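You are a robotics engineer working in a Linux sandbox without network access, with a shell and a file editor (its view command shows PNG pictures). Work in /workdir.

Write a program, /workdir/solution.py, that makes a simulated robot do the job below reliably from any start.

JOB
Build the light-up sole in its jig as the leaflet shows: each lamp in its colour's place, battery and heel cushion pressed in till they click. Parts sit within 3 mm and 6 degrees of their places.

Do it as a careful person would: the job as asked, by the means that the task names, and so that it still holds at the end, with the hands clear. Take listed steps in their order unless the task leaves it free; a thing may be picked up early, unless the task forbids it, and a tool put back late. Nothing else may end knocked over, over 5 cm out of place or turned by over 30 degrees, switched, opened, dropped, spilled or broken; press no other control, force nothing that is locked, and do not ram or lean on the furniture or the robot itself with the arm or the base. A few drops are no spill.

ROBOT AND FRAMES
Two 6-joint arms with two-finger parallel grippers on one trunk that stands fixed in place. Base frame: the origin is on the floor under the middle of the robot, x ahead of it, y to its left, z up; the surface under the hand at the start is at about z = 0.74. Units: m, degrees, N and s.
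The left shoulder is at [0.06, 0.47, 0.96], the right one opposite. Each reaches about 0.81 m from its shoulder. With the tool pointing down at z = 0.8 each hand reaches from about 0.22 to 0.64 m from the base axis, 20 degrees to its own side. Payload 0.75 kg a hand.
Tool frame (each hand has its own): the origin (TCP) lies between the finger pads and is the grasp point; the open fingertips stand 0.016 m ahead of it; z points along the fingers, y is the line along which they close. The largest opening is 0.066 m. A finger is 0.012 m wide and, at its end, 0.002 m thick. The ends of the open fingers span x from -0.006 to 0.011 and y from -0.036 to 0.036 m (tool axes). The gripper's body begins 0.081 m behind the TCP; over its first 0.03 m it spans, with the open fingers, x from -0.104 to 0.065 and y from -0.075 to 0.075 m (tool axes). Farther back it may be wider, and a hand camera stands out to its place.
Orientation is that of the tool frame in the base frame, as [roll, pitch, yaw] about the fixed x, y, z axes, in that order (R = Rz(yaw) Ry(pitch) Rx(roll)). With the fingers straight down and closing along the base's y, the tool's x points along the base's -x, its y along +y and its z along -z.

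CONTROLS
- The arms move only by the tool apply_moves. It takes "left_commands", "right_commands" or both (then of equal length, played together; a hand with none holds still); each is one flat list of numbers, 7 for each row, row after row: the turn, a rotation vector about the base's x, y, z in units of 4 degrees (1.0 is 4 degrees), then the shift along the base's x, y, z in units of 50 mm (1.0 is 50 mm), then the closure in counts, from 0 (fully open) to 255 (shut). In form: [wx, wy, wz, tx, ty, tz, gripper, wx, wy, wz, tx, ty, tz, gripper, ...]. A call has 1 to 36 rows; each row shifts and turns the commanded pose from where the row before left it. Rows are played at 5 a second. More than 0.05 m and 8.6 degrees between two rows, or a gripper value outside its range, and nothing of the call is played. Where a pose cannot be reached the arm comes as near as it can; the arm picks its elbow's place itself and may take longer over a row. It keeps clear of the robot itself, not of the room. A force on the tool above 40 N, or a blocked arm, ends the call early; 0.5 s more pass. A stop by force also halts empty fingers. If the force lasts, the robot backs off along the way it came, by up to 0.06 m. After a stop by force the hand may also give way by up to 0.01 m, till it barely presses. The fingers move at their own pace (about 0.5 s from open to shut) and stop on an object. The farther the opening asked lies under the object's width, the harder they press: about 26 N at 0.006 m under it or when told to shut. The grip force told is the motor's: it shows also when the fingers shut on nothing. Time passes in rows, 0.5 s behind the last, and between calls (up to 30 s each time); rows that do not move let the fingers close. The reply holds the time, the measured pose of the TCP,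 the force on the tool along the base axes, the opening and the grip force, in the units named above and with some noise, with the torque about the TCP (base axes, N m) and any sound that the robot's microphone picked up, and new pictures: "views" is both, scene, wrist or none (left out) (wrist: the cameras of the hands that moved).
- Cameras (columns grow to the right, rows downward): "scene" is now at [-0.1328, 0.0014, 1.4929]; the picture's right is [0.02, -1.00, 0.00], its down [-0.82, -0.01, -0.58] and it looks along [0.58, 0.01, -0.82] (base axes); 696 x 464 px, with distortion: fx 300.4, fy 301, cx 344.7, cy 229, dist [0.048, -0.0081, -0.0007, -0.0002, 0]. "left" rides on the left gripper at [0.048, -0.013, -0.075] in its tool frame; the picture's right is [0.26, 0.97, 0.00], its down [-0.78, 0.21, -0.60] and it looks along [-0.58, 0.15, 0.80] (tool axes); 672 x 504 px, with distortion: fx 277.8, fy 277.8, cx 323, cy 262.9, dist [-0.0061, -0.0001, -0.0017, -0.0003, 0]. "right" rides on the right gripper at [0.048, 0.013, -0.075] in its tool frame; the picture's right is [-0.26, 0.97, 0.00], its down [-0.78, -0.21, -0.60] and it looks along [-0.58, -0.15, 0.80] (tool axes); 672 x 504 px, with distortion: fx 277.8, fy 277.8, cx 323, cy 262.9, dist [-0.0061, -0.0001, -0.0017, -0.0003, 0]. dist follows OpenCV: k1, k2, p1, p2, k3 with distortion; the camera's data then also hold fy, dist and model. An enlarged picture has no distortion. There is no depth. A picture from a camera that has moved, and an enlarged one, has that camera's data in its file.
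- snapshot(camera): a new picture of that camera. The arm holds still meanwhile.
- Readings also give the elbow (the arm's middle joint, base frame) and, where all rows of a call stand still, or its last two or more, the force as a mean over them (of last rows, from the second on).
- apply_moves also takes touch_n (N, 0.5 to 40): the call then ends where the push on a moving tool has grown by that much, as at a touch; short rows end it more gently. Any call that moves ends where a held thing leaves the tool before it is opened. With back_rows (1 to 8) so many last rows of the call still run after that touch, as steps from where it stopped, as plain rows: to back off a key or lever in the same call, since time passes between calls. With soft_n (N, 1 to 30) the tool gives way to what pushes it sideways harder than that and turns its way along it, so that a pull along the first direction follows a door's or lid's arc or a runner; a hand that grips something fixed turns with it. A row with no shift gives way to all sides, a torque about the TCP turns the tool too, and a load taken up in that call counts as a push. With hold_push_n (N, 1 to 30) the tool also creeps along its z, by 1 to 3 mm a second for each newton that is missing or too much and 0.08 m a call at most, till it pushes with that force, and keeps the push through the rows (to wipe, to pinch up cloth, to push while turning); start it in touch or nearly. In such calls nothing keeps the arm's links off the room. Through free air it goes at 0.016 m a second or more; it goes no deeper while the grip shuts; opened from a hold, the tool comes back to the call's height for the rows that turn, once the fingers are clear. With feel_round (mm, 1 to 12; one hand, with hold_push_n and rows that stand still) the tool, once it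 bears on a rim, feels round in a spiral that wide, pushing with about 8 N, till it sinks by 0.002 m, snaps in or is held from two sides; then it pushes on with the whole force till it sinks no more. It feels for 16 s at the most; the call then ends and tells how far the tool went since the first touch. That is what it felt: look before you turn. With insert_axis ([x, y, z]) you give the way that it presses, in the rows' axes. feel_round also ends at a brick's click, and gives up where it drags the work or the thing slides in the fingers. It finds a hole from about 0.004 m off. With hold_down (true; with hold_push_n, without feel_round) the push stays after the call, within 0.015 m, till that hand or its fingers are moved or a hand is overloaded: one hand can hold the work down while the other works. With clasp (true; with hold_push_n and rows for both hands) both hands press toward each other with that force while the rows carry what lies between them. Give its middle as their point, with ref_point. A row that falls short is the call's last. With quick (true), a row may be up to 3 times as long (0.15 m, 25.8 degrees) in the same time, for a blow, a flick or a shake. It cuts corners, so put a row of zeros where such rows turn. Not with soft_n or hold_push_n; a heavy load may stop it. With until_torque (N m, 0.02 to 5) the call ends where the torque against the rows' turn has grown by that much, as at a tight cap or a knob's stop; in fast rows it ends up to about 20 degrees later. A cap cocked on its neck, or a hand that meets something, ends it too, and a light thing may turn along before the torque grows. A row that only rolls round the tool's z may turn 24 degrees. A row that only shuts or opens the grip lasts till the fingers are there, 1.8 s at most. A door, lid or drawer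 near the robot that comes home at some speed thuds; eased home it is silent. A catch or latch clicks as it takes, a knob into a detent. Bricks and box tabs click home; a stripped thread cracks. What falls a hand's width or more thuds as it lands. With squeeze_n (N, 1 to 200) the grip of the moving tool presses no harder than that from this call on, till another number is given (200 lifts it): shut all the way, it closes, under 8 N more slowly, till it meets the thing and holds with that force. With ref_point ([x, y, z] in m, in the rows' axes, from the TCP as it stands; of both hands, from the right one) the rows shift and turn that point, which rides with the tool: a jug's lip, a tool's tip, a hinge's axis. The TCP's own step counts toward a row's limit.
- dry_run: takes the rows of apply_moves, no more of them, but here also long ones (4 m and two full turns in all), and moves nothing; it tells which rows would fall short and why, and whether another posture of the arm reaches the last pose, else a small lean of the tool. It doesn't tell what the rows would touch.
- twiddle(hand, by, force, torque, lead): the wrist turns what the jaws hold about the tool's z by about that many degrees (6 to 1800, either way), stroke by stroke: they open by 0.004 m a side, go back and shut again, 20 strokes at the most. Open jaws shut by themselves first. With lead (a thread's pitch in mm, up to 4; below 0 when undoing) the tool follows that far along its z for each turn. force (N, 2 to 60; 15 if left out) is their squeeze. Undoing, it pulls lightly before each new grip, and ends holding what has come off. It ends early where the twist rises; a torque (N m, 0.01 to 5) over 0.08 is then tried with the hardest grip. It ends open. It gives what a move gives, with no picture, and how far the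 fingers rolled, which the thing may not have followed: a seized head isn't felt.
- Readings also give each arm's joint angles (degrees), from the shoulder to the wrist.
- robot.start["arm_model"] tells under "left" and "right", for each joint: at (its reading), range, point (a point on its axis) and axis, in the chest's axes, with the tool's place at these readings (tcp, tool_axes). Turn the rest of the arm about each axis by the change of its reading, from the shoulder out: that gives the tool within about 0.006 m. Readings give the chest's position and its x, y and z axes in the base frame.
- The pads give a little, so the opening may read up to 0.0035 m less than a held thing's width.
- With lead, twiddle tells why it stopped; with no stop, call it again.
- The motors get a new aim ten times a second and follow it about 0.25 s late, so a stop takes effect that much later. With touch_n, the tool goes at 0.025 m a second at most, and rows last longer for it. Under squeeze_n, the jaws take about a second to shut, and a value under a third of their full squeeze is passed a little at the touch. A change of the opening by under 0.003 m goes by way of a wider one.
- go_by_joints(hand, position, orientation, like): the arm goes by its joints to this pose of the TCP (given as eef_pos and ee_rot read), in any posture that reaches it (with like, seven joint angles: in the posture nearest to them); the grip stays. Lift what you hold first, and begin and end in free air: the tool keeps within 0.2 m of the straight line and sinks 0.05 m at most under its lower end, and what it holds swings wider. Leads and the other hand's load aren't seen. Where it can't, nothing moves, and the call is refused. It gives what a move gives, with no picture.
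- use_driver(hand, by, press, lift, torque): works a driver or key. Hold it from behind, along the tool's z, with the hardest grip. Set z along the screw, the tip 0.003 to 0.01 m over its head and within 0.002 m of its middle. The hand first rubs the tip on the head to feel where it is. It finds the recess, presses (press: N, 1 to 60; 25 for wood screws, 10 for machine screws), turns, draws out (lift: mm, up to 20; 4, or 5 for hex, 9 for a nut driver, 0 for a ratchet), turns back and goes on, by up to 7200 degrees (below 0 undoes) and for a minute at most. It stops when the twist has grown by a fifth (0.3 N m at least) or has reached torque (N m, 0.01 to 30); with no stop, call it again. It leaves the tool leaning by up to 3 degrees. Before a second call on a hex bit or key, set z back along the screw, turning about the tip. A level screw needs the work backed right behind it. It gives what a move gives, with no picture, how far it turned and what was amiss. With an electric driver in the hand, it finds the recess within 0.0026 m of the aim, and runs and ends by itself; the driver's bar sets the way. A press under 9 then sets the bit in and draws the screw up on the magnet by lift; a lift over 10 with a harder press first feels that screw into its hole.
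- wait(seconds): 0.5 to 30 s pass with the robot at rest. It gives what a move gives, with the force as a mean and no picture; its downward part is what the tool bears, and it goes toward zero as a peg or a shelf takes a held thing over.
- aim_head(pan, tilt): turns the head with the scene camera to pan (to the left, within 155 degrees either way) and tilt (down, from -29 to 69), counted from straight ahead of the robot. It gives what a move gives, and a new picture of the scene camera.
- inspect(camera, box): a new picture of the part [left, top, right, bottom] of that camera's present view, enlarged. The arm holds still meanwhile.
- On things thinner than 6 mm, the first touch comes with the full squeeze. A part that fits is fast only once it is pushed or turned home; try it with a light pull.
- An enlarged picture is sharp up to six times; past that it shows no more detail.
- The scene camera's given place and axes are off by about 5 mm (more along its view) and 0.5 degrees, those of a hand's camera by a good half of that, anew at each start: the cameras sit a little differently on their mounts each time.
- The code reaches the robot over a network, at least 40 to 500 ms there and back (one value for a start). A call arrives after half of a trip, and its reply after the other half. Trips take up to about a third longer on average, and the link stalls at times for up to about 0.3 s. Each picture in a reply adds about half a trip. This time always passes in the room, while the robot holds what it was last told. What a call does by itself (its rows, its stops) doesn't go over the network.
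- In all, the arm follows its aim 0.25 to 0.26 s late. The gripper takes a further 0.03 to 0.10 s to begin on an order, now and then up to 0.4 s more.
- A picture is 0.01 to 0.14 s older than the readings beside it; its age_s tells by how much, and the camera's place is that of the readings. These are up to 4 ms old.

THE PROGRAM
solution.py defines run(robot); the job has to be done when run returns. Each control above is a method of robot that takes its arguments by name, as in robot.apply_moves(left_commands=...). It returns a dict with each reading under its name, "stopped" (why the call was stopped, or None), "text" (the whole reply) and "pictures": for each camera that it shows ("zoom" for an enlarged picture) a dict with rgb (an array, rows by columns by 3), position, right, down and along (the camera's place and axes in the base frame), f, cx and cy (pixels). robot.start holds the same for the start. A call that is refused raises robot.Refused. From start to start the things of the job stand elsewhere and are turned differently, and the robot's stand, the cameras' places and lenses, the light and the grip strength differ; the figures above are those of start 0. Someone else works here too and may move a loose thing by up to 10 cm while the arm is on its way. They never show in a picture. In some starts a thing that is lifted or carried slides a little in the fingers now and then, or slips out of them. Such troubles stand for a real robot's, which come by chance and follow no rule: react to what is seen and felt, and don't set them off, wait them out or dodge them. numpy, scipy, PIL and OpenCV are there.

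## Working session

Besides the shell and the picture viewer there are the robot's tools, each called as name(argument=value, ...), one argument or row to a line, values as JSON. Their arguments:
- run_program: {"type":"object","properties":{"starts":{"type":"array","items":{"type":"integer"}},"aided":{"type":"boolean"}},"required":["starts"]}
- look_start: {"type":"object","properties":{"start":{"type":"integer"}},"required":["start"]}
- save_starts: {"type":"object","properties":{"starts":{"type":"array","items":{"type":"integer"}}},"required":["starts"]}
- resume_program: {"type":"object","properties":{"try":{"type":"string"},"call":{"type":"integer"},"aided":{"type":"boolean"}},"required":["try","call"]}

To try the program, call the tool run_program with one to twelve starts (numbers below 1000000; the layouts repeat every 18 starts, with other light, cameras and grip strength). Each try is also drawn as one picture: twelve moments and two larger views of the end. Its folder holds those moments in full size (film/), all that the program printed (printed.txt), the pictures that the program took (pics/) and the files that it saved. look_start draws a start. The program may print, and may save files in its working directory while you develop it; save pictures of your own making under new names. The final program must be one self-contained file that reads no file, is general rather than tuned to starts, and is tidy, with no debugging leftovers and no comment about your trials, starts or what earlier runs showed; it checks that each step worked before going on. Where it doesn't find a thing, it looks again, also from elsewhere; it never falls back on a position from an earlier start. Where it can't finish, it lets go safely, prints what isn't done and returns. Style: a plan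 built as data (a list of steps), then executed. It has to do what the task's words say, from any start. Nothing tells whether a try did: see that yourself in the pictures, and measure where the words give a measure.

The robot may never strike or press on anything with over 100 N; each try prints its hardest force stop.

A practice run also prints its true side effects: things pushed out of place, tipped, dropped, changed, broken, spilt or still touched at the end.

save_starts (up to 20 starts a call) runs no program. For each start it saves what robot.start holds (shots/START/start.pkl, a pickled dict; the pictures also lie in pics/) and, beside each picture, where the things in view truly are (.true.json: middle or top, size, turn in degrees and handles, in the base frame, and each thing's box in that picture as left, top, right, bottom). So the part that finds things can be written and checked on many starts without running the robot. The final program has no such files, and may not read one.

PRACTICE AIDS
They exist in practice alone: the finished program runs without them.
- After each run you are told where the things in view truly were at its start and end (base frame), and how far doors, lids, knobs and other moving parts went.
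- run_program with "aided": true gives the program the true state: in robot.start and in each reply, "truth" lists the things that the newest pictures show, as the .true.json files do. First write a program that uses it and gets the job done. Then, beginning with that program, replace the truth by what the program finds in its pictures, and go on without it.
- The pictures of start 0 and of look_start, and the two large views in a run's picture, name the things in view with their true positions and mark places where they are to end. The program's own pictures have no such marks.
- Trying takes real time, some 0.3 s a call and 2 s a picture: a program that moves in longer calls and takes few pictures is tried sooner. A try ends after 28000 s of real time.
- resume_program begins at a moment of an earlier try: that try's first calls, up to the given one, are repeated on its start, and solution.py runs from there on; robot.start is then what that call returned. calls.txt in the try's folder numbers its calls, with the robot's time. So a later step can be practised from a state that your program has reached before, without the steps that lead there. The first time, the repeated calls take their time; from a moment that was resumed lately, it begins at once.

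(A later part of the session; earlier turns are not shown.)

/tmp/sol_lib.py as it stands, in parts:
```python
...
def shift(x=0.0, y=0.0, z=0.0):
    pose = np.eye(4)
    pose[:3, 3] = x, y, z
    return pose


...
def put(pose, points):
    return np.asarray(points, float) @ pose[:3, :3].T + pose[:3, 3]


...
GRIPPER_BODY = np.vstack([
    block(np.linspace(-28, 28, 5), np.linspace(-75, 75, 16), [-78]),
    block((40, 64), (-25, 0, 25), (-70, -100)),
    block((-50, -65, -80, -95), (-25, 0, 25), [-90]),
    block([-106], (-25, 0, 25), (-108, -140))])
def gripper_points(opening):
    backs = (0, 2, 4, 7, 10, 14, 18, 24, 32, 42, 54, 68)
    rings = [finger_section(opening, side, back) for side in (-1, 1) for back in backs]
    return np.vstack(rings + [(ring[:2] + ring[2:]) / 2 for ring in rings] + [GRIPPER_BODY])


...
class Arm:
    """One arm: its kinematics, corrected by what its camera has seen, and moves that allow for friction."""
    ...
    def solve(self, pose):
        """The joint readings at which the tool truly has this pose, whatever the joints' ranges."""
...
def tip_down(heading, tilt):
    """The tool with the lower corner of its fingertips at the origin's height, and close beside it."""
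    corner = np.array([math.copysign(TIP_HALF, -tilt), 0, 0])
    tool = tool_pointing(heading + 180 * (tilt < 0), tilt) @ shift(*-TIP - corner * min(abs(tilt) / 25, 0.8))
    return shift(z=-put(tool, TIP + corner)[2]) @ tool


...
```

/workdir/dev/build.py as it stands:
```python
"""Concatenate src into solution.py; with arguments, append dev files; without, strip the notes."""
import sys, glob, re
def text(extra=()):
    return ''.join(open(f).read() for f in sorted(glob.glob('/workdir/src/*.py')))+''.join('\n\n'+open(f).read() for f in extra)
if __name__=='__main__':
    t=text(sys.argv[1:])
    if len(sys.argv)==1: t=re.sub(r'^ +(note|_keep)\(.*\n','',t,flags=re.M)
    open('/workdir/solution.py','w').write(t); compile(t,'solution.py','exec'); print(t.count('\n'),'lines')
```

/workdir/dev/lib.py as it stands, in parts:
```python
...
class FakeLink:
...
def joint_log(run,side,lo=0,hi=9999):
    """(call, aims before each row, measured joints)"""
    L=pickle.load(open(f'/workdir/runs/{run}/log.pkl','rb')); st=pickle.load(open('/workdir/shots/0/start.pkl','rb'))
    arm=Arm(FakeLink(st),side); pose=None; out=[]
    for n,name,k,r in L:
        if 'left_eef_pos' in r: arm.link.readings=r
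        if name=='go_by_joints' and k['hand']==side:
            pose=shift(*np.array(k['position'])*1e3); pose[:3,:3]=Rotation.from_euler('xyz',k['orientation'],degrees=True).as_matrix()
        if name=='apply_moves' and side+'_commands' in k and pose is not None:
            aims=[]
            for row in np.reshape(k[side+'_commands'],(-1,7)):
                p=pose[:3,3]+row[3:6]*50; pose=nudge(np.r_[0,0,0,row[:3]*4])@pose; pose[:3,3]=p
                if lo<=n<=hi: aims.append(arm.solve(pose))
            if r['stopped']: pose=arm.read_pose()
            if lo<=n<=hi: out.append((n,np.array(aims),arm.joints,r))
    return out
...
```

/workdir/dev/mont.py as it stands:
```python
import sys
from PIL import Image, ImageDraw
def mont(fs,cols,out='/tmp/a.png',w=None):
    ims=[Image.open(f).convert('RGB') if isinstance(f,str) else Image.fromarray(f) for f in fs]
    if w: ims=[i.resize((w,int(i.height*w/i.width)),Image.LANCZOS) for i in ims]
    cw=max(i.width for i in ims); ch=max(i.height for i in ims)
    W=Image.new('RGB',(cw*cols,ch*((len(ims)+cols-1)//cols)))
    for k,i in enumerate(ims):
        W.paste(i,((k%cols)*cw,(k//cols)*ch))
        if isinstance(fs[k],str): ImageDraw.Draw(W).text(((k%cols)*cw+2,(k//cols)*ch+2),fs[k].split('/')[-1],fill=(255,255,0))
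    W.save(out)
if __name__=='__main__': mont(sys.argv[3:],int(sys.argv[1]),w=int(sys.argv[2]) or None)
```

```bash
cd /workdir/dev; cat > t57.py <<'EOF'
from lib import *
st=pickle.load(open('/workdir/shots/0/start.pkl','rb')); arm=Arm(FakeLink(st),'left')
for z in (749.5,752,755):
  for tilt in (38,46,50,54,-44,-50,-54,-58,-62,-66):
    best=None
    for r in np.arange(690,780,0.5):
        tool=shift(60+r,470,z)@tip_down(0,tilt); j=arm.solve(tool)
        if j[1]<=70: best=r,j,put(tool,GRIPPER_BODY)[:,2].min()-740,put(tool,gripper_points(30)[:96])[:,2].min()-740
    print(z,tilt,*[np.round(x,1) for x in best])
EOF
python3 t57.py
```

```text
749.5 38 722.0 [   0.    70.    36.8    0.    35.2 -180. ] 35.3 9.5
749.5 46 737.5 [   0.    69.9   40.9    0.    23.1 -180. ] 15.7 9.5
749.5 50 743.0 [   0.    69.9   43.3    0.    16.8 -180. ] 5.9 9.5
749.5 54 747.0 [   0.    69.9   45.7    0.    10.4 -180. ] -4.0 9.5
749.5 -44 731.0 [ 0.  70.  38.7  0.  27.3  0. ] 32.7 9.5
749.5 -50 741.0 [ 0. 70. 42.  0. 18.  0.] 22.1 9.5
749.5 -54 745.5 [ 0.  69.9 44.6  0.  11.5  0. ] 15.0 9.5
749.5 -58 748.5 [ 0.  69.9 47.1  0.   5.   0. ] 7.8 9.5
749.5 -62 749.5 [   0.    69.9   49.9 -180.     1.8 -180. ] 0.7 9.5
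749.5 -66 748.5 [   0.    69.9   52.9 -180.     8.8 -180. ] -6.4 9.5
752 38 722.5 [   0.    69.8   36.5    0.    35.6 -180. ] 37.8 12.0
752 46 738.5 [   0.    69.9   40.4    0.    23.7 -180. ] 18.2 12.0
752 50 744.0 [   0.    69.9   42.8    0.    17.3 -180. ] 8.4 12.0
752 54 748.0 [   0.    69.9   45.3    0.    10.8 -180. ] -1.5 12.0
752 -44 731.5 [ 0.  69.9 38.5  0.  27.7  0. ] 35.2 12.0
752 -50 742.0 [ 0.  70.  41.5  0.  18.5  0. ] 24.6 12.0
752 -54 746.5 [ 0.  69.9 44.1  0.  12.   0. ] 17.5 12.0
752 -58 750.0 [ 0.  70.  46.4  0.   5.6  0. ] 10.3 12.0
752 -62 751.0 [   0.    69.9   49.3 -180.     1.2 -180. ] 3.2 12.0
752 -66 750.5 [   0.    70.    52.1 -180.     8.1 -180. ] -3.9 12.0
755 38 723.5 [   0.    69.9   35.8    0.    36.3 -180. ] 40.8 15.0
755 46 739.5 [   0.    69.9   39.8    0.    24.3 -180. ] 21.2 15.0
755 50 745.5 [   0.   70.   42.    0.   18. -180.] 11.4 15.0
755 54 749.5 [   0.    69.9   44.6    0.    11.5 -180. ] 1.5 15.0
755 -44 732.5 [ 0.  69.9 37.8  0.  28.3  0. ] 38.2 15.0
755 -50 743.0 [ 0.  69.9 41.   0.  19.1  0. ] 27.6 15.0
755 -54 748.0 [ 0.  69.9 43.4  0.  12.7  0. ] 20.5 15.0
755 -58 751.5 [ 0.  70.  45.8  0.   6.2  0. ] 13.3 15.0
755 -62 753.0 [   0.    70.    48.5 -180.     0.5  180. ] 6.2 15.0
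755 -66 752.0 [   0.    69.9   51.6 -180.     7.5 -180. ] -0.9 15.0
```

```bash
cd /workdir; ls; ls src dev | head -120; wc -l src/*
```

```text
dev
pics
runs
shots
solution.py
src
start0
dev:
ba_sole.py
build.py
cal.pkl
cal_pnp.py
e1.py
e2.py
e3.py
e4.py
e5.py
e6.py
ed.py
explib.py
hook.py
lib.py
mk_mid.py
mk_replay.py
mont.py
sole_m.npy
summ.py
t1.py
t10.py
t11.py
t12.py
t13.py
t14.py
t15.py
t16.py
t17.py
t18.py
t19.py
t2.py
t20.py
t21.py
t22.py
t23.py
t24.py
t25.py
t26.py
t27.py
t28.py
t29.py
t3.py
t30.py
t31.py
t32.py
t33.py
t34.py
t35.py
t36.py
t37.py
t38.py
t39.py
t4.py
t40.py
t41.py
t42.py
t43.py
t44.py
t45.py
t46.py
t47.py
t48.py
t49.py
t5.py
t50.py
t51.py
t52.py
t53.py
t54.py
t55.py
t56.py
t57.py
t6.py
t7.py
t8.py
t9.py
v.py
vis0.py
x1.py
x2.py
x3.py
x4.py
x5.py
x6.py
x7.py
y1.py
y2.py
y3.py
y4.py

src:
10_geometry.py
20_things.py
30_arm.py
40_vision.py
50_bench.py
60_planner.py
70_job.py
  128 src/10_geometry.py
  118 src/20_things.py
  342 src/30_arm.py
  346 src/40_vision.py
  173 src/50_bench.py
  181 src/60_planner.py
  381 src/70_job.py
 1669 total
```

```bash
cd /workdir; cat src/10_geometry.py src/20_things.py src/30_arm.py
```

```text
"""Builds the light-up sole in its jig.

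The scene camera finds the jig and the loose parts. Each arm first learns its own joint errors by
looking at the outsole. Every step of PLAN then picks a part, measures it in the fingers against the
outsole, sets it in and checks by camera that it sits. Lengths are in mm, angles in degrees, and a
pose is a 4 x 4 matrix.
"""
import contextlib
import copy
import itertools
import math
from collections import Counter, namedtuple
from dataclasses import dataclass

import cv2
import numpy as np
from numpy.linalg import inv, norm
from scipy.interpolate import CubicSpline
from scipy.ndimage import gaussian_filter1d
from scipy.optimize import least_squares
from scipy.spatial.transform import Rotation


class Setback(Exception):
    """An attempt went wrong; looking again and trying anew may mend it."""


# ---------------------------------------------------------------------------------------- geometry

def turn(axis, degrees):
    i, j = {'x': (1, 2), 'y': (2, 0), 'z': (0, 1)}[axis]
    pose = np.eye(4)
    pose[i, i] = pose[j, j] = math.cos(math.radians(degrees))
    pose[j, i] = math.sin(math.radians(degrees))
    pose[i, j] = -pose[j, i]
    return pose


def shift(x=0.0, y=0.0, z=0.0):
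    pose = np.eye(4)
    pose[:3, 3] = x, y, z
    return pose


def nudge(change):
    """The pose made of a shift (first three numbers) and a rotation vector (last three)."""
    pose = shift(*change[:3])
    pose[:3, :3] = cv2.Rodrigues(np.radians(np.asarray(change[3:], float)))[0]
    return pose


def gap(start, end):
    """The shift and the rotation vector that lead from one pose to another, in the outer axes."""
    twist = Rotation.from_matrix(end[:3, :3] @ start[:3, :3].T).as_rotvec(degrees=True)
    return np.r_[end[:3, 3] - start[:3, 3], twist]


def put(pose, points):
    return np.asarray(points, float) @ pose[:3, :3].T + pose[:3, 3]


def yaw_of(pose):
    return math.degrees(math.atan2(pose[1, 0], pose[0, 0]))


def lean_of(pose):
    return math.degrees(math.acos(np.clip(pose[2, 2], -1, 1)))


def level(pose, z):
    """The pose set upright at the given height."""
    return shift(pose[0, 3], pose[1, 3], z) @ turn('z', yaw_of(pose))


def wrap(degrees, period=360):
    return (degrees + period / 2) % period - period / 2


def crossing(first, second):
    """The point of the second line that is nearest to the first; each is given by two points."""
    ways = np.column_stack([first[1] - first[0], second[0] - second[1]])
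    return second[0] - ways[:, 1] * np.linalg.lstsq(ways, second[0] - first[0], rcond=None)[0][1]


def at_height(outline, z):
    return np.c_[outline, np.full(len(outline), float(z))]


def circle(diameter, corners=32):
    angles = np.linspace(0, 2 * np.pi, corners, endpoint=False)
    return diameter / 2 * np.c_[np.cos(angles), np.sin(angles)]


def oblong(length, width, radius):
    """A rectangle whose corners are rounded off in three facets, anticlockwise."""
    angles = np.radians([90 * corner + 30 * facet for corner in range(4) for facet in range(4)])
    sides = np.repeat([(1, 1), (-1, 1), (-1, -1), (1, -1)], 4, axis=0)
    return sides * (length / 2 - radius, width / 2 - radius) + radius * np.c_[np.cos(angles), np.sin(angles)]


def smooth(knots, count=128):
    curve = CubicSpline(np.arange(len(knots) + 1), knots + knots[:1], bc_type='periodic')
    return curve(np.linspace(0, len(knots), count, endpoint=False))


def inset(outline, by):
    ahead = np.roll(outline, -1, axis=0) - np.roll(outline, 1, axis=0)
    return outline + by * ahead[:, ::-1] * (-1, 1) / norm(ahead, axis=1, keepdims=True)


def block(xs, ys, zs):
    return np.array(list(itertools.product(xs, ys, zs)), float)


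def trace(corners, spacing, closed=True):
    """Evenly spaced points along a line of corners, and the line's direction at each."""
    corners = np.vstack([corners, corners[:1]]) if closed else np.asarray(corners, float)
    legs = np.diff(corners, axis=0)
    lengths = np.maximum(norm(legs, axis=1), 1e-9)
    ends = np.cumsum(lengths)
    way = np.arange(spacing / 2, ends[-1], spacing)
    leg = np.searchsorted(ends, way)
    directions = legs[leg] / lengths[leg, None]
    return corners[leg + 1] - directions * (ends[leg] - way)[:, None], directions


def join(edges):
    return tuple(np.vstack(column) for column in zip(*edges))


# ------------------------------------------------------------------------- the things, and the plan

TABLE_Z = 740.0
SOLE_Z = 762.0  # the outsole's top face, which also carries the sole's axes: x to the toe, z up

OUTSOLE = smooth([
    (106.5, 0), (106.8, 8.8), (103.8, 17.9), (96.5, 26.9), (83.9, 35.2), (65.1, 41.4), (40.6, 43.0),
    (15.9, 39.5), (-3.7, 35.3), (-20.3, 33.6), (-38.4, 33.7), (-60.1, 34.0), (-82.3, 31.6), (-96.7, 25.0),
    (-103.3, 16.6), (-106.3, 8.2), (-107.0, 0), (-106.1, -8.2), (-102.9, -16.5), (-96.1, -24.8),
    (-81.7, -31.4), (-60.3, -34.1), (-39.7, -35.0), (-21.8, -36.7), (-3.7, -39.4), (17.3, -42.3),
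    (40.5, -42.8), (61.6, -39.2), (78.5, -33.0), (90.9, -25.4), (99.1, -17.1), (104.0, -8.6)])
HEEL_HOLE = (-71.06, 0.42)
JIG_PINS = [(-110, -18.5), (-110, 20), (-9.5, -44.5), (-9.5, 42), (101.5, -24), (102, 31)]
ROUND = 10  # a round part is planned for in turns of this size

# Where the jaws may take a part: the place, the way the fingers lean, the width, how far down the
# fingers reach, and how much less fit this grip is for setting the part in.
Grip = namedtuple('Grip', 'x y heading width depth risk', defaults=[0])


class Kind:
    """A sort of part: an upright prism with a bevelled top edge, its origin in the middle of its foot.

    repeat is a turn after which it looks the same.
    """

    def __init__(self, name, tint, outline, height, bevel, repeat, grips):
        self.name, self.tint, self.outline, self.height = name, tint, outline, height
        self.repeat, self.grips = repeat, grips
        self.top = at_height(inset(outline, bevel), height)
        self.corners = np.vstack([at_height(outline, 0), at_height(outline, height - bevel), self.top])
        self.radius = norm(outline, axis=1).max()

    def alike(self, pose):
        return [pose @ turn('z', yaw) for yaw in range(0, 360, self.repeat)]

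    def above(self, height):
        """The corners of what shows of the part when it is sunk in up to this height."""
        return np.maximum(self.corners, (-math.inf, -math.inf, height))


def box_kind(name, tint, length, width, height, radius, bevel, depth, more_grips=()):
    grips = [Grip(0, 0, heading, across, reach, risk) for heading, across in ((0, width), (90, length))
             for reach, risk in ((depth, across > 52), (min(depth - 1, 5.5), 4))]
    for skew in (-18, 0, 18):  # makeshifts, by the near end, for fetching it from afar
        grips += [Grip(radius + 4 - length / 2, 0, skew, width + abs(skew) / 7, 5.5, math.inf),
                  Grip(0, min(radius + 4 - width / 2, 0), 90 + skew, length + abs(skew) / 7, 5.5, math.inf)]
    return Kind(name, tint, oblong(length, width, radius), height, bevel, 180, [*grips, *more_grips])


def round_kind(name, tint, diameter, height, bevel, depths):
    grips = [Grip(0, 0, 0, diameter, depth, 3 * rank) for rank, depth in enumerate(depths)]
    return Kind(name, tint, circle(diameter), height, bevel, ROUND, grips)


def ring_grip(bearing, side):
    """A grip with one finger in the midsole's heel hole: good for sliding it, not for lifting it."""
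    x, y, _ = put(shift(*HEEL_HOLE) @ turn('z', bearing), (19.5, 2.5 * side, 0))
    return Grip(x, y, bearing + 90 * side, 21, 8)


MODULE = box_kind('flasher module', 'green', 42, 34, 10, radius=5, bevel=0.6, depth=5.5)
STIFFENER = box_kind('stiffener', 'grey', 58, 15, 14, radius=3, bevel=0.6, depth=8)
PAD = box_kind('forefoot pad', 'yellow', 48, 30, 14, radius=12, bevel=1, depth=8, more_grips=[
    Grip(0, 0, 75, 48, 8, 1), Grip(0, 0, 105, 48, 8, 1), Grip(0, 0, 45, 44.4, 8, 6), Grip(0, 0, 135, 44.4, 8, 6)])
BATTERY = box_kind('battery', 'grey', 24, 16, 11, radius=2, bevel=0.6, depth=6)
CUSHION = round_kind('heel cushion', 'red', 30.2, 10, bevel=2, depths=(6, 5))
LAMPS = RED, GREEN, BLUE = [round_kind(f'{tint} lamp', tint, 14, 15, bevel=2.5, depths=(9.5, 7, 5.5))
                            for tint in ('red', 'green', 'blue')]
MIDSOLE = Kind('midsole', 'grey', inset(OUTSOLE, 4.9), 17, 0, 360, [
    Grip(x, 0, heading + skew, 58.5, 12, risk) for heading in (0, 180)
    for x, skew, risk in ((-48, 0, 0), (-58, 0, 0.2), (-68, 0, 1), (-70, -9, 3), (-70, 9, 3))])
RING_GRIPS = [ring_grip(bearing, side) for bearing in range(90, 271, 30) for side in (-1, 1)]

Part = namedtuple('Part', 'kind pose')


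@dataclass(frozen=True, eq=False)
class Step:
    kind: Kind
    seat: tuple  # where the part's foot belongs, in the sole's axes
    rim: float = 0  # the height at which it begins to go in
    mouth: np.ndarray = None  # the outline of its pocket in the outsole
    base: Kind = None  # the part that it clicks into

    @property
    def depth(self):
        return self.rim - self.seat[2]

    @property
    def carrier(self):
        """The step that sets in this one's base."""
        return next(step for step in PLAN if step.kind is self.base)

    @property
    def catches(self):
        """How many parts have clicked in once this step is done."""
        return sum(step.base is not None for step in PLAN[:PLAN.index(self) + 1])


LAMP_MOUTH = circle(14.5)
PLAN = [
    Step(MODULE, (*HEEL_HOLE, -6), mouth=oblong(42.7, 34.7, 5.4)),
    Step(STIFFENER, (-11.16, -0.55, -6), mouth=oblong(58.7, 15.8, 3.4)),
    Step(PAD, (57.78, 1.46, -6), mouth=oblong(48.8, 30.8, 12.4)),
    Step(BATTERY, (*HEEL_HOLE, -1.8), rim=4, base=MODULE),
    Step(BLUE, (-32.13, 22.61, -6), mouth=LAMP_MOUTH),
    Step(RED, (11.83, 27.38, -6), mouth=LAMP_MOUTH),
    Step(GREEN, (55.81, 31.67, -6), mouth=LAMP_MOUTH),
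    Step(RED, (-32.16, -24.61, -6), mouth=LAMP_MOUTH),
    Step(GREEN, (11.81, -30.68, -6), mouth=LAMP_MOUTH),
    Step(BLUE, (55.78, -29.41, -6), mouth=LAMP_MOUTH),
    Step(MIDSOLE, (-0.5, 0, 0), rim=9),
    Step(CUSHION, (-71.56, 0.42, 12.5), rim=17, base=MIDSOLE),
]
KINDS = list(dict.fromkeys(step.kind for step in PLAN))


# ---------------------------------------------------------------------------------------- the arms

UPPER_ARM, FOREARM, HAND, ELBOW_SET = 305.95, 299.86, 199.76, 11.236
JOINT_LOW = np.array([-173, -98, 16, -171, 10, -174])
JOINT_HIGH = np.array([173, 69.5, 168, 171, 122, 174])
FULL_OPENING = 66.0
TIP = np.array([3.5, 0, 16])  # the middle of the fingertips, in the tool's axes
TIP_HALF = 4.8
CARRY_Z = 792.0
STIFFNESS = np.radians([170, 120, 220, 16, 70, 15]) * 1000  # N mm a degree
# How far the joints come to rest from their aims: after turning down, after turning up, in a slow descent.
LAG = np.array([[0.19, 2.7, 0.65, 0.1, 0.2, 0.1], [-0.08, 0.4, 0.15, -0.1, -0.05, -0.1]])
REST = np.array([0.05, 0.5, 0.38, 0, 0.07, 0])
ERROR_SPREAD = np.repeat([4, 8, 3, 0.3], [6, 3, 3, 3])


def reserve(joints):
    """How far the joints stay from the ends of their ranges."""
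    return np.minimum(joints - JOINT_LOW, JOINT_HIGH - joints).min()


def tool_pointing(heading, tilt):
    """The tool with level jaws, its fingers leaning towards the heading and its camera on top."""
    return turn('z', heading) @ turn('y', -tilt) @ turn('x', 180)


def finger_section(opening, side, back):
    """The corners of a finger at some way back from its tip."""
    xs = TIP[0] - TIP_HALF - 0.36 * back, TIP[0] + TIP_HALF + 0.28 * back
    ys = side * (opening / 2 + 0.1 * back), side * (opening / 2 + 2.2 + 0.44 * back)
    return block(xs, ys, [TIP[2] - back])


def finger_edges(opening):
    """The outline of the fingertips, as the hand's camera sees it."""
    lines = np.array([[(11.8, 11, -2), (8.6, 3.7, 14.5)], [(7.3, 0, 16), (-0.2, 0, 16)], [(-1.8, 0.15, 14.5), (-8.4, 2, -4)]])
    return join(trace(((line + (0, opening / 2, 0)) * (1, side, 1))[::side], 1.0, closed=False)
                for side in (-1, 1) for line in lines)


def finger_bodies(opening):
    """Convex bodies that hold all that the hand's camera sees of the fingers."""
    bodies = []
    for side in (-1, 1):
        bodies.append(np.vstack([finger_section(opening, side, back) for back in (0, 55)]))
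        bodies.append(block((-26, 24), side * (opening / 2 + np.array([6, 60])), (-36, -56)))
    return bodies


GRIPPER_BODY = np.vstack([
    block(np.linspace(-28, 28, 5), np.linspace(-75, 75, 16), [-78]),
    block((40, 64), (-25, 0, 25), (-70, -100)),
    block((-50, -65, -80, -95), (-25, 0, 25), [-90]),
    block([-106], (-25, 0, 25), (-108, -140))])


def gripper_points(opening):
    backs = (0, 2, 4, 7, 10, 14, 18, 24, 32, 42, 54, 68)
    rings = [finger_section(opening, side, back) for side in (-1, 1) for back in backs]
    return np.vstack(rings + [(ring[:2] + ring[2:]) / 2 for ring in rings] + [GRIPPER_BODY])


class Link:
    """The robot, with its newest readings."""

    def __init__(self, robot):
        self.robot, self.readings = robot, robot.start
        self.catches = 0  # how many have been heard to take, and not to let go again

    def call(self, control, **arguments):
        try:
            reply = getattr(self.robot, control)(**arguments)
        except self.robot.Refused as refusal:
            raise Setback(f'{control} was refused: {refusal}') from refusal
        if 'left_eef_pos' in reply:
            self.readings = reply
        heard = str(reply.get('heard'))
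        self.catches += heard.count('snap') + heard.count('click') - heard.count('pop')
        return reply


class Arm:
    """One arm: its kinematics, corrected by what its camera has seen, and moves that allow for friction."""

    def __init__(self, link, side):
        self.link, self.side = link, side
        self.sign = -1 if side == 'left' else 1
        self.shoulder = np.array([60, -470 * self.sign, 960.0])
        self.errors = np.zeros(15)  # of the six joints, of the shoulder's place, of the camera's mount
        self.sightings = []  # (joint readings, the camera's true pose)
        start = link.readings
        self.mount = inv(self.read_pose()) @ camera_pose(start['pictures'][side])
        view, edges = View(start['pictures'][side], self.mount), finger_edges(self.opening)
        fit = fit_edges(view, 1 - np.clip(view.rgb[..., 2] / 160, 0, 1), lambda pose: edges, np.eye(4),
                        (3, 3, 3, 0.1, 0.1, 0.1), 8)
        self.tip_seen = put(inv(self.mount) @ fit.pose, TIP) if fit.share > 0.75 else None
        self.read = None, None  # the newest readings, and the joint angles worked out from them
        self.aim = self.joints.copy()
        self.closure = 0.0
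        self.parked = False

    # ---- readings

    def reading(self, name):
        return np.array(self.link.readings[f'{self.side}_{name}'], float)

    @property
    def opening(self):
        return 1000 * float(self.reading('opening'))

    def read_pose(self):
        pose = shift(*1000 * self.reading('eef_pos'))
        pose[:3, :3] = Rotation.from_euler('xyz', self.reading('ee_rot'), degrees=True).as_matrix()
        return pose

    @property
    def joints(self):
        """The joint angles, made finer with the help of the tool's pose."""
        if self.read[0] is not self.link.readings:
            joints = np.delete(self.reading('joint angles'), 2)
            weights = np.repeat([1 / 0.1, 1 / 0.04], 3)
            system = np.vstack([self.jacobian(joints) * weights[:, None], np.eye(6) / 0.03])
            misfit = np.r_[gap(self.chain(joints), self.read_pose()) * weights, np.zeros(6)]
            self.read = self.link.readings, joints + np.linalg.lstsq(system, misfit, rcond=None)[0]
        return self.read[1]

    # ---- kinematics

    def chain(self, joints):
        waist, shoulder, elbow, roll, pitch, spin = joints
        return (shift(*self.shoulder) @ turn('z', self.sign * waist) @ turn('y', shoulder + ELBOW_SET)
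                @ shift(z=UPPER_ARM) @ turn('y', elbow - ELBOW_SET) @ shift(z=FOREARM)
                @ turn('z', self.sign * roll) @ turn('y', pitch) @ shift(z=HAND) @ turn('z', self.sign * spin))

    def jacobian(self, joints):
        here = self.chain(joints)
        return np.array([gap(here, self.chain(joints + step)) for step in np.eye(6) / 100]).T * 100

    def tool(self, joints=None, errors=None):
        """Where the tool truly is at these joint readings."""
        errors = self.errors if errors is None else errors
        return shift(*errors[6:9]) @ self.chain((self.joints if joints is None else joints) + errors[:6])

    def camera(self, joints=None, errors=None):
        errors = self.errors if errors is None else errors
        return self.tool(joints, errors) @ self.mount @ nudge(errors[9:])

    def solve(self, pose):
        """The joint readings at which the tool truly has this pose, whatever the joints' ranges."""
        x, y, z = pose[:3, 3] - HAND * pose[:3, 2] - self.shoulder - self.errors[6:9]
        reach = min(max(math.hypot(x, y, z), 50), UPPER_ARM + FOREARM - 0.01)
        bend = math.degrees(math.acos((reach ** 2 - UPPER_ARM ** 2 - FOREARM ** 2) / (2 * UPPER_ARM * FOREARM)))
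        rise = math.acos((reach ** 2 + UPPER_ARM ** 2 - FOREARM ** 2) / (2 * UPPER_ARM * reach))
        upper, waist = math.degrees(math.atan2(math.hypot(x, y), z) - rise), math.degrees(math.atan2(y, x))
        wrist = (turn('z', waist) @ turn('y', upper + bend)).T @ pose
        roll, spin = np.degrees([math.atan2(wrist[1, 2], wrist[0, 2]), math.atan2(wrist[2, 1], -wrist[2, 0])])
        return wrap(np.array([self.sign * waist, upper - ELBOW_SET, bend + ELBOW_SET,
                              self.sign * roll, lean_of(wrist), self.sign * spin]) - self.errors[:6])

    def nearest(self, pose, near):
        """The joint readings, within half a turn of those given, that lean the least from a pose."""
        joints = near + wrap(self.solve(pose) - near)
        if reserve(joints) >= 0:
            return joints
        return least_squares(lambda trial: gap(self.tool(trial), pose) * np.repeat([5, 1], 3),
                             np.clip(joints, JOINT_LOW, JOINT_HIGH), bounds=(JOINT_LOW, JOINT_HIGH), max_nfev=15).x

    def above(self, pose, height):
        return self.nearest(shift(z=height) @ pose, self.solve(pose))

    def calibrate(self):
        """Fits the arm's errors to all sightings of the outsole."""
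        def misfit(errors):
            rows = [gap(self.camera(joints, errors), seen) / np.repeat([0.4, 0.15], 3)
                    for joints, seen in self.sightings]
            if self.tip_seen is not None:
                rows.append((put(self.mount @ nudge(errors[9:]), self.tip_seen) - TIP) / 0.2)
            return np.concatenate(rows + [errors / ERROR_SPREAD])

        self.errors = least_squares(misfit, self.errors, loss='soft_l1', f_scale=2).x
        note('errors', len(self.sightings), self.errors, np.abs(misfit(self.errors)[:6 * len(self.sightings)]).max())

    # ---- moves

    def send(self, aims):
        """Plays joint aims as rows, split up where they lie too far apart."""
        rows, start, self.parked = [], self.aim, False
        for aim in aims:
            change = gap(self.chain(start), self.chain(aim))
            pieces = int(max(norm(change[:3]) / 46, norm(change[3:]) / 8)) + 1
            rows += [start + (aim - start) * (k + 1) / pieces for k in range(pieces)]
            start = aim
        for first in range(0, len(rows), 36):
            batch, commands = [self.aim] + rows[first:first + 36], []
            for before, aim in zip(batch, batch[1:]):
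                change = gap(self.chain(before), self.chain(aim))
                commands += [*change[3:] / 4, *change[:3] / 50, self.closure]
            reply = self.link.call('apply_moves', **{f'{self.side}_commands': list(map(float, commands))})
            self.aim = batch[-1]
            if reply['stopped']:
                self.aim = self.joints.copy()
                raise Setback(f'the {self.side} arm was {reply["stopped"]}')

    def follow(self, path):
        """Takes the joints along a path, leading each by its lag, and leaves them free of strain."""
        here, lag, aims = self.joints, LAG.mean(axis=0), []
        ways = np.zeros(6, int)
        for joints in path:
            moving = np.abs(joints - here) > 0.004
            ways = np.where(moving, np.sign(joints - here), ways).astype(int)
            lag = np.where(ways == 0, lag, LAG[(ways > 0).astype(int), range(6)])
            aims.append(joints - lag)
            here = joints
        self.send(aims + [aims[-1]] * 2 + [here - LAG.mean(axis=0)])

    def glide(self, pose, pace=20.0):
        """Moves the tool in a straight line, by at most pace a row."""
        start, goal = self.tool(), self.nearest(pose, self.joints)
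        change = gap(start, self.tool(goal))
        rows = int(max(norm(change[:3]) / pace, norm(change[3:]) / 6)) + 1
        path = []
        for share in np.arange(1, rows) / rows:
            between = self.joints + share * (goal - self.joints)
            astray = start[:3, 3] + share * change[:3] - self.tool(between)[:3, 3]
            between[:3] += np.linalg.solve(self.jacobian(between + self.errors[:6])[:3, :3], astray)
            path.append(between)
        self.follow(path + [goal])

    def steer(self, poses, pushes=0.0):
        """A slow descent through these poses, the fingertips pressing down with so many newtons."""
        aims, waist = [], self.joints[0]
        for pose, push in zip(poses, np.broadcast_to(pushes, len(poses))):
            joints = self.nearest(pose, self.joints)
            if norm(gap(self.tool(joints), pose)) > 4.5:
                raise Setback(f'the {self.side} arm cannot reach that far')
            tip = put(self.tool(joints), TIP)
            levers = np.array([tip[2] - put(self.tool(joints + step), TIP)[2] for step in np.degrees(np.eye(6)) / 1e4]) * 1e4
            aims.append(joints - REST + push * levers / STIFFNESS)
            aims[-1][0] += np.clip(3 * (joints[0] - waist), -0.12, 0.12)
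        self.send(aims)

    def swing(self, start, goal, points):
        """A path by the joints, raised wherever one of the tool's points would dip too low."""
        steps = int((np.abs(goal - start) / (3.5, 3.5, 3.5, 6, 6, 7.5)).max()) + 1
        floor = min(CARRY_Z, *(put(self.tool(joints), points)[:, 2].min() for joints in (start, goal)))
        path = []
        for share in np.arange(1, steps) / steps:
            joints = start + share * (goal - start)
            for _ in range(3):
                lowest = min(put(self.tool(joints), points), key=lambda point: point[2])
                joints[1] -= math.degrees(max(floor - lowest[2], 0) / norm((lowest - self.shoulder)[:2]))
            path.append(joints)
        return path + [goal]

    def travel(self, goal, terrain, load=np.zeros((0, 3))):
        """Goes to these joint angles over the things on the table; load is what the jaws hold."""
        points = np.vstack([gripper_points(self.opening), load])
        drawn_in = [np.array([joints[0], 5, 100, 0, 65, joints[5]]) for joints in (self.joints, goal)]
        for stops in ([self.joints, goal], [self.joints, *drawn_in, goal]):
            path = [joints for leg in zip(stops, stops[1:]) for joints in self.swing(*leg, points)]
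            if all(terrain.clearance(put(self.tool(joints), points), 'roomy') > 0 for joints in path[1:-2]):
                break
        self.follow(path)

    def set_jaws(self, opening):
        self.closure = float(np.clip(255 * (1 - opening / FULL_OPENING), 0, 255))
        self.send([self.aim] * 3)

    def park(self, terrain):
        """Goes out of the way, and there tells the robot its aim outright: that drifts from row to row."""
        self.travel(np.array([-25, -30, 120, 0, 85, np.clip(self.joints[5], -120, 120)]), terrain)
        aim = self.joints - LAG.mean(axis=0)
        pose = self.chain(aim)
        self.link.call('go_by_joints', hand=self.side, position=list(pose[:3, 3] / 1000),
                       orientation=list(Rotation.from_matrix(pose[:3, :3]).as_euler('xyz', degrees=True)),
                       like=list(np.insert(aim, 2, 0)))
        self.aim, self.parked = aim, True

    # ---- the hand's camera

    def look(self, at=None):
        """A picture from the hand, enlarged on the given points if there are any."""
        picture = self.link.robot.start['pictures'][self.side]
        if at is None:
            picture = self.link.call('snapshot', camera=self.side)['pictures'][self.side]
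        else:
            box = View(picture, self.camera()).box_round(at)
            picture = self.link.call('inspect', camera=self.side, box=box)['pictures']['zoom']
        return View(picture, self.camera()).without(put(self.tool(), body) for body in finger_bodies(self.opening))


class Descent:
    """Lowers something that rides with the tool towards a pose, and learns from each step how to aim."""

    MOST_TRIM = np.array([10, 10, 4, 0, 0, 4])

    def __init__(self, arm, rider, goal):
        self.arm, self.rider, self.goal = arm, rider, goal
        self.trim = np.zeros(6)
        lever = goal[:3, 3] - arm.shoulder
        self.arc = -lever[:2] * lever[2] / (lever[:2] @ lever[:2])  # how the shoulder's give carries it sideways

    def miss(self):
        return gap(self.goal, self.arm.tool() @ self.rider)

    def tool_at(self, offset):
        pose = turn('z', self.trim[5]) @ self.goal
        pose[:3, 3] = self.goal[:3, 3] + self.trim[:3] + offset
        return pose @ inv(self.rider)

    def rise(self, height, pace=20.0):
        self.arm.glide(self.tool_at((0, 0, height)), pace)

    def sink(self, height, pace=2.0):
        """Goes down through free air to this height over the goal."""
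        start = self.miss()[2]
        heights = np.linspace(start, height, int(abs(start - height) / pace) + 2)[1:]
        self.arm.steer([self.tool_at((0, 0, z)) for z in heights])
        miss = self.miss()
        astray = np.r_[miss[:2] - self.arc * (miss[2] - height), (miss[2] - height) / 2, 0, 0, miss[5]]
        self.trim = np.clip(self.trim - 0.5 * astray, -self.MOST_TRIM, self.MOST_TRIM)
        note('    sink', height, miss, self.arm.joints - self.arm.aim)
        return miss

    def bear(self, offsets, pushes):
        """Goes through these offsets from the goal while pressing down lightly."""
        self.arm.steer([self.tool_at(offset) for offset in offsets], pushes)
        note('    bear', np.max(pushes), self.miss(), self.arm.reading('force'))
        return self.miss()

    def centre(self, goal):
        """Slides what is in its opening, and has play there, to right under this goal."""
        self.goal = goal
        for _ in range(6):
            miss = self.miss()
            if norm(miss[:2]) < 0.4:
                break
            self.trim[[0, 1, 5]] -= 0.7 * miss[[0, 1, 5]]
            self.bear([(0, 0, -1)] * 2, 1.5)
        note('CENTRED', _, self.miss())
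```

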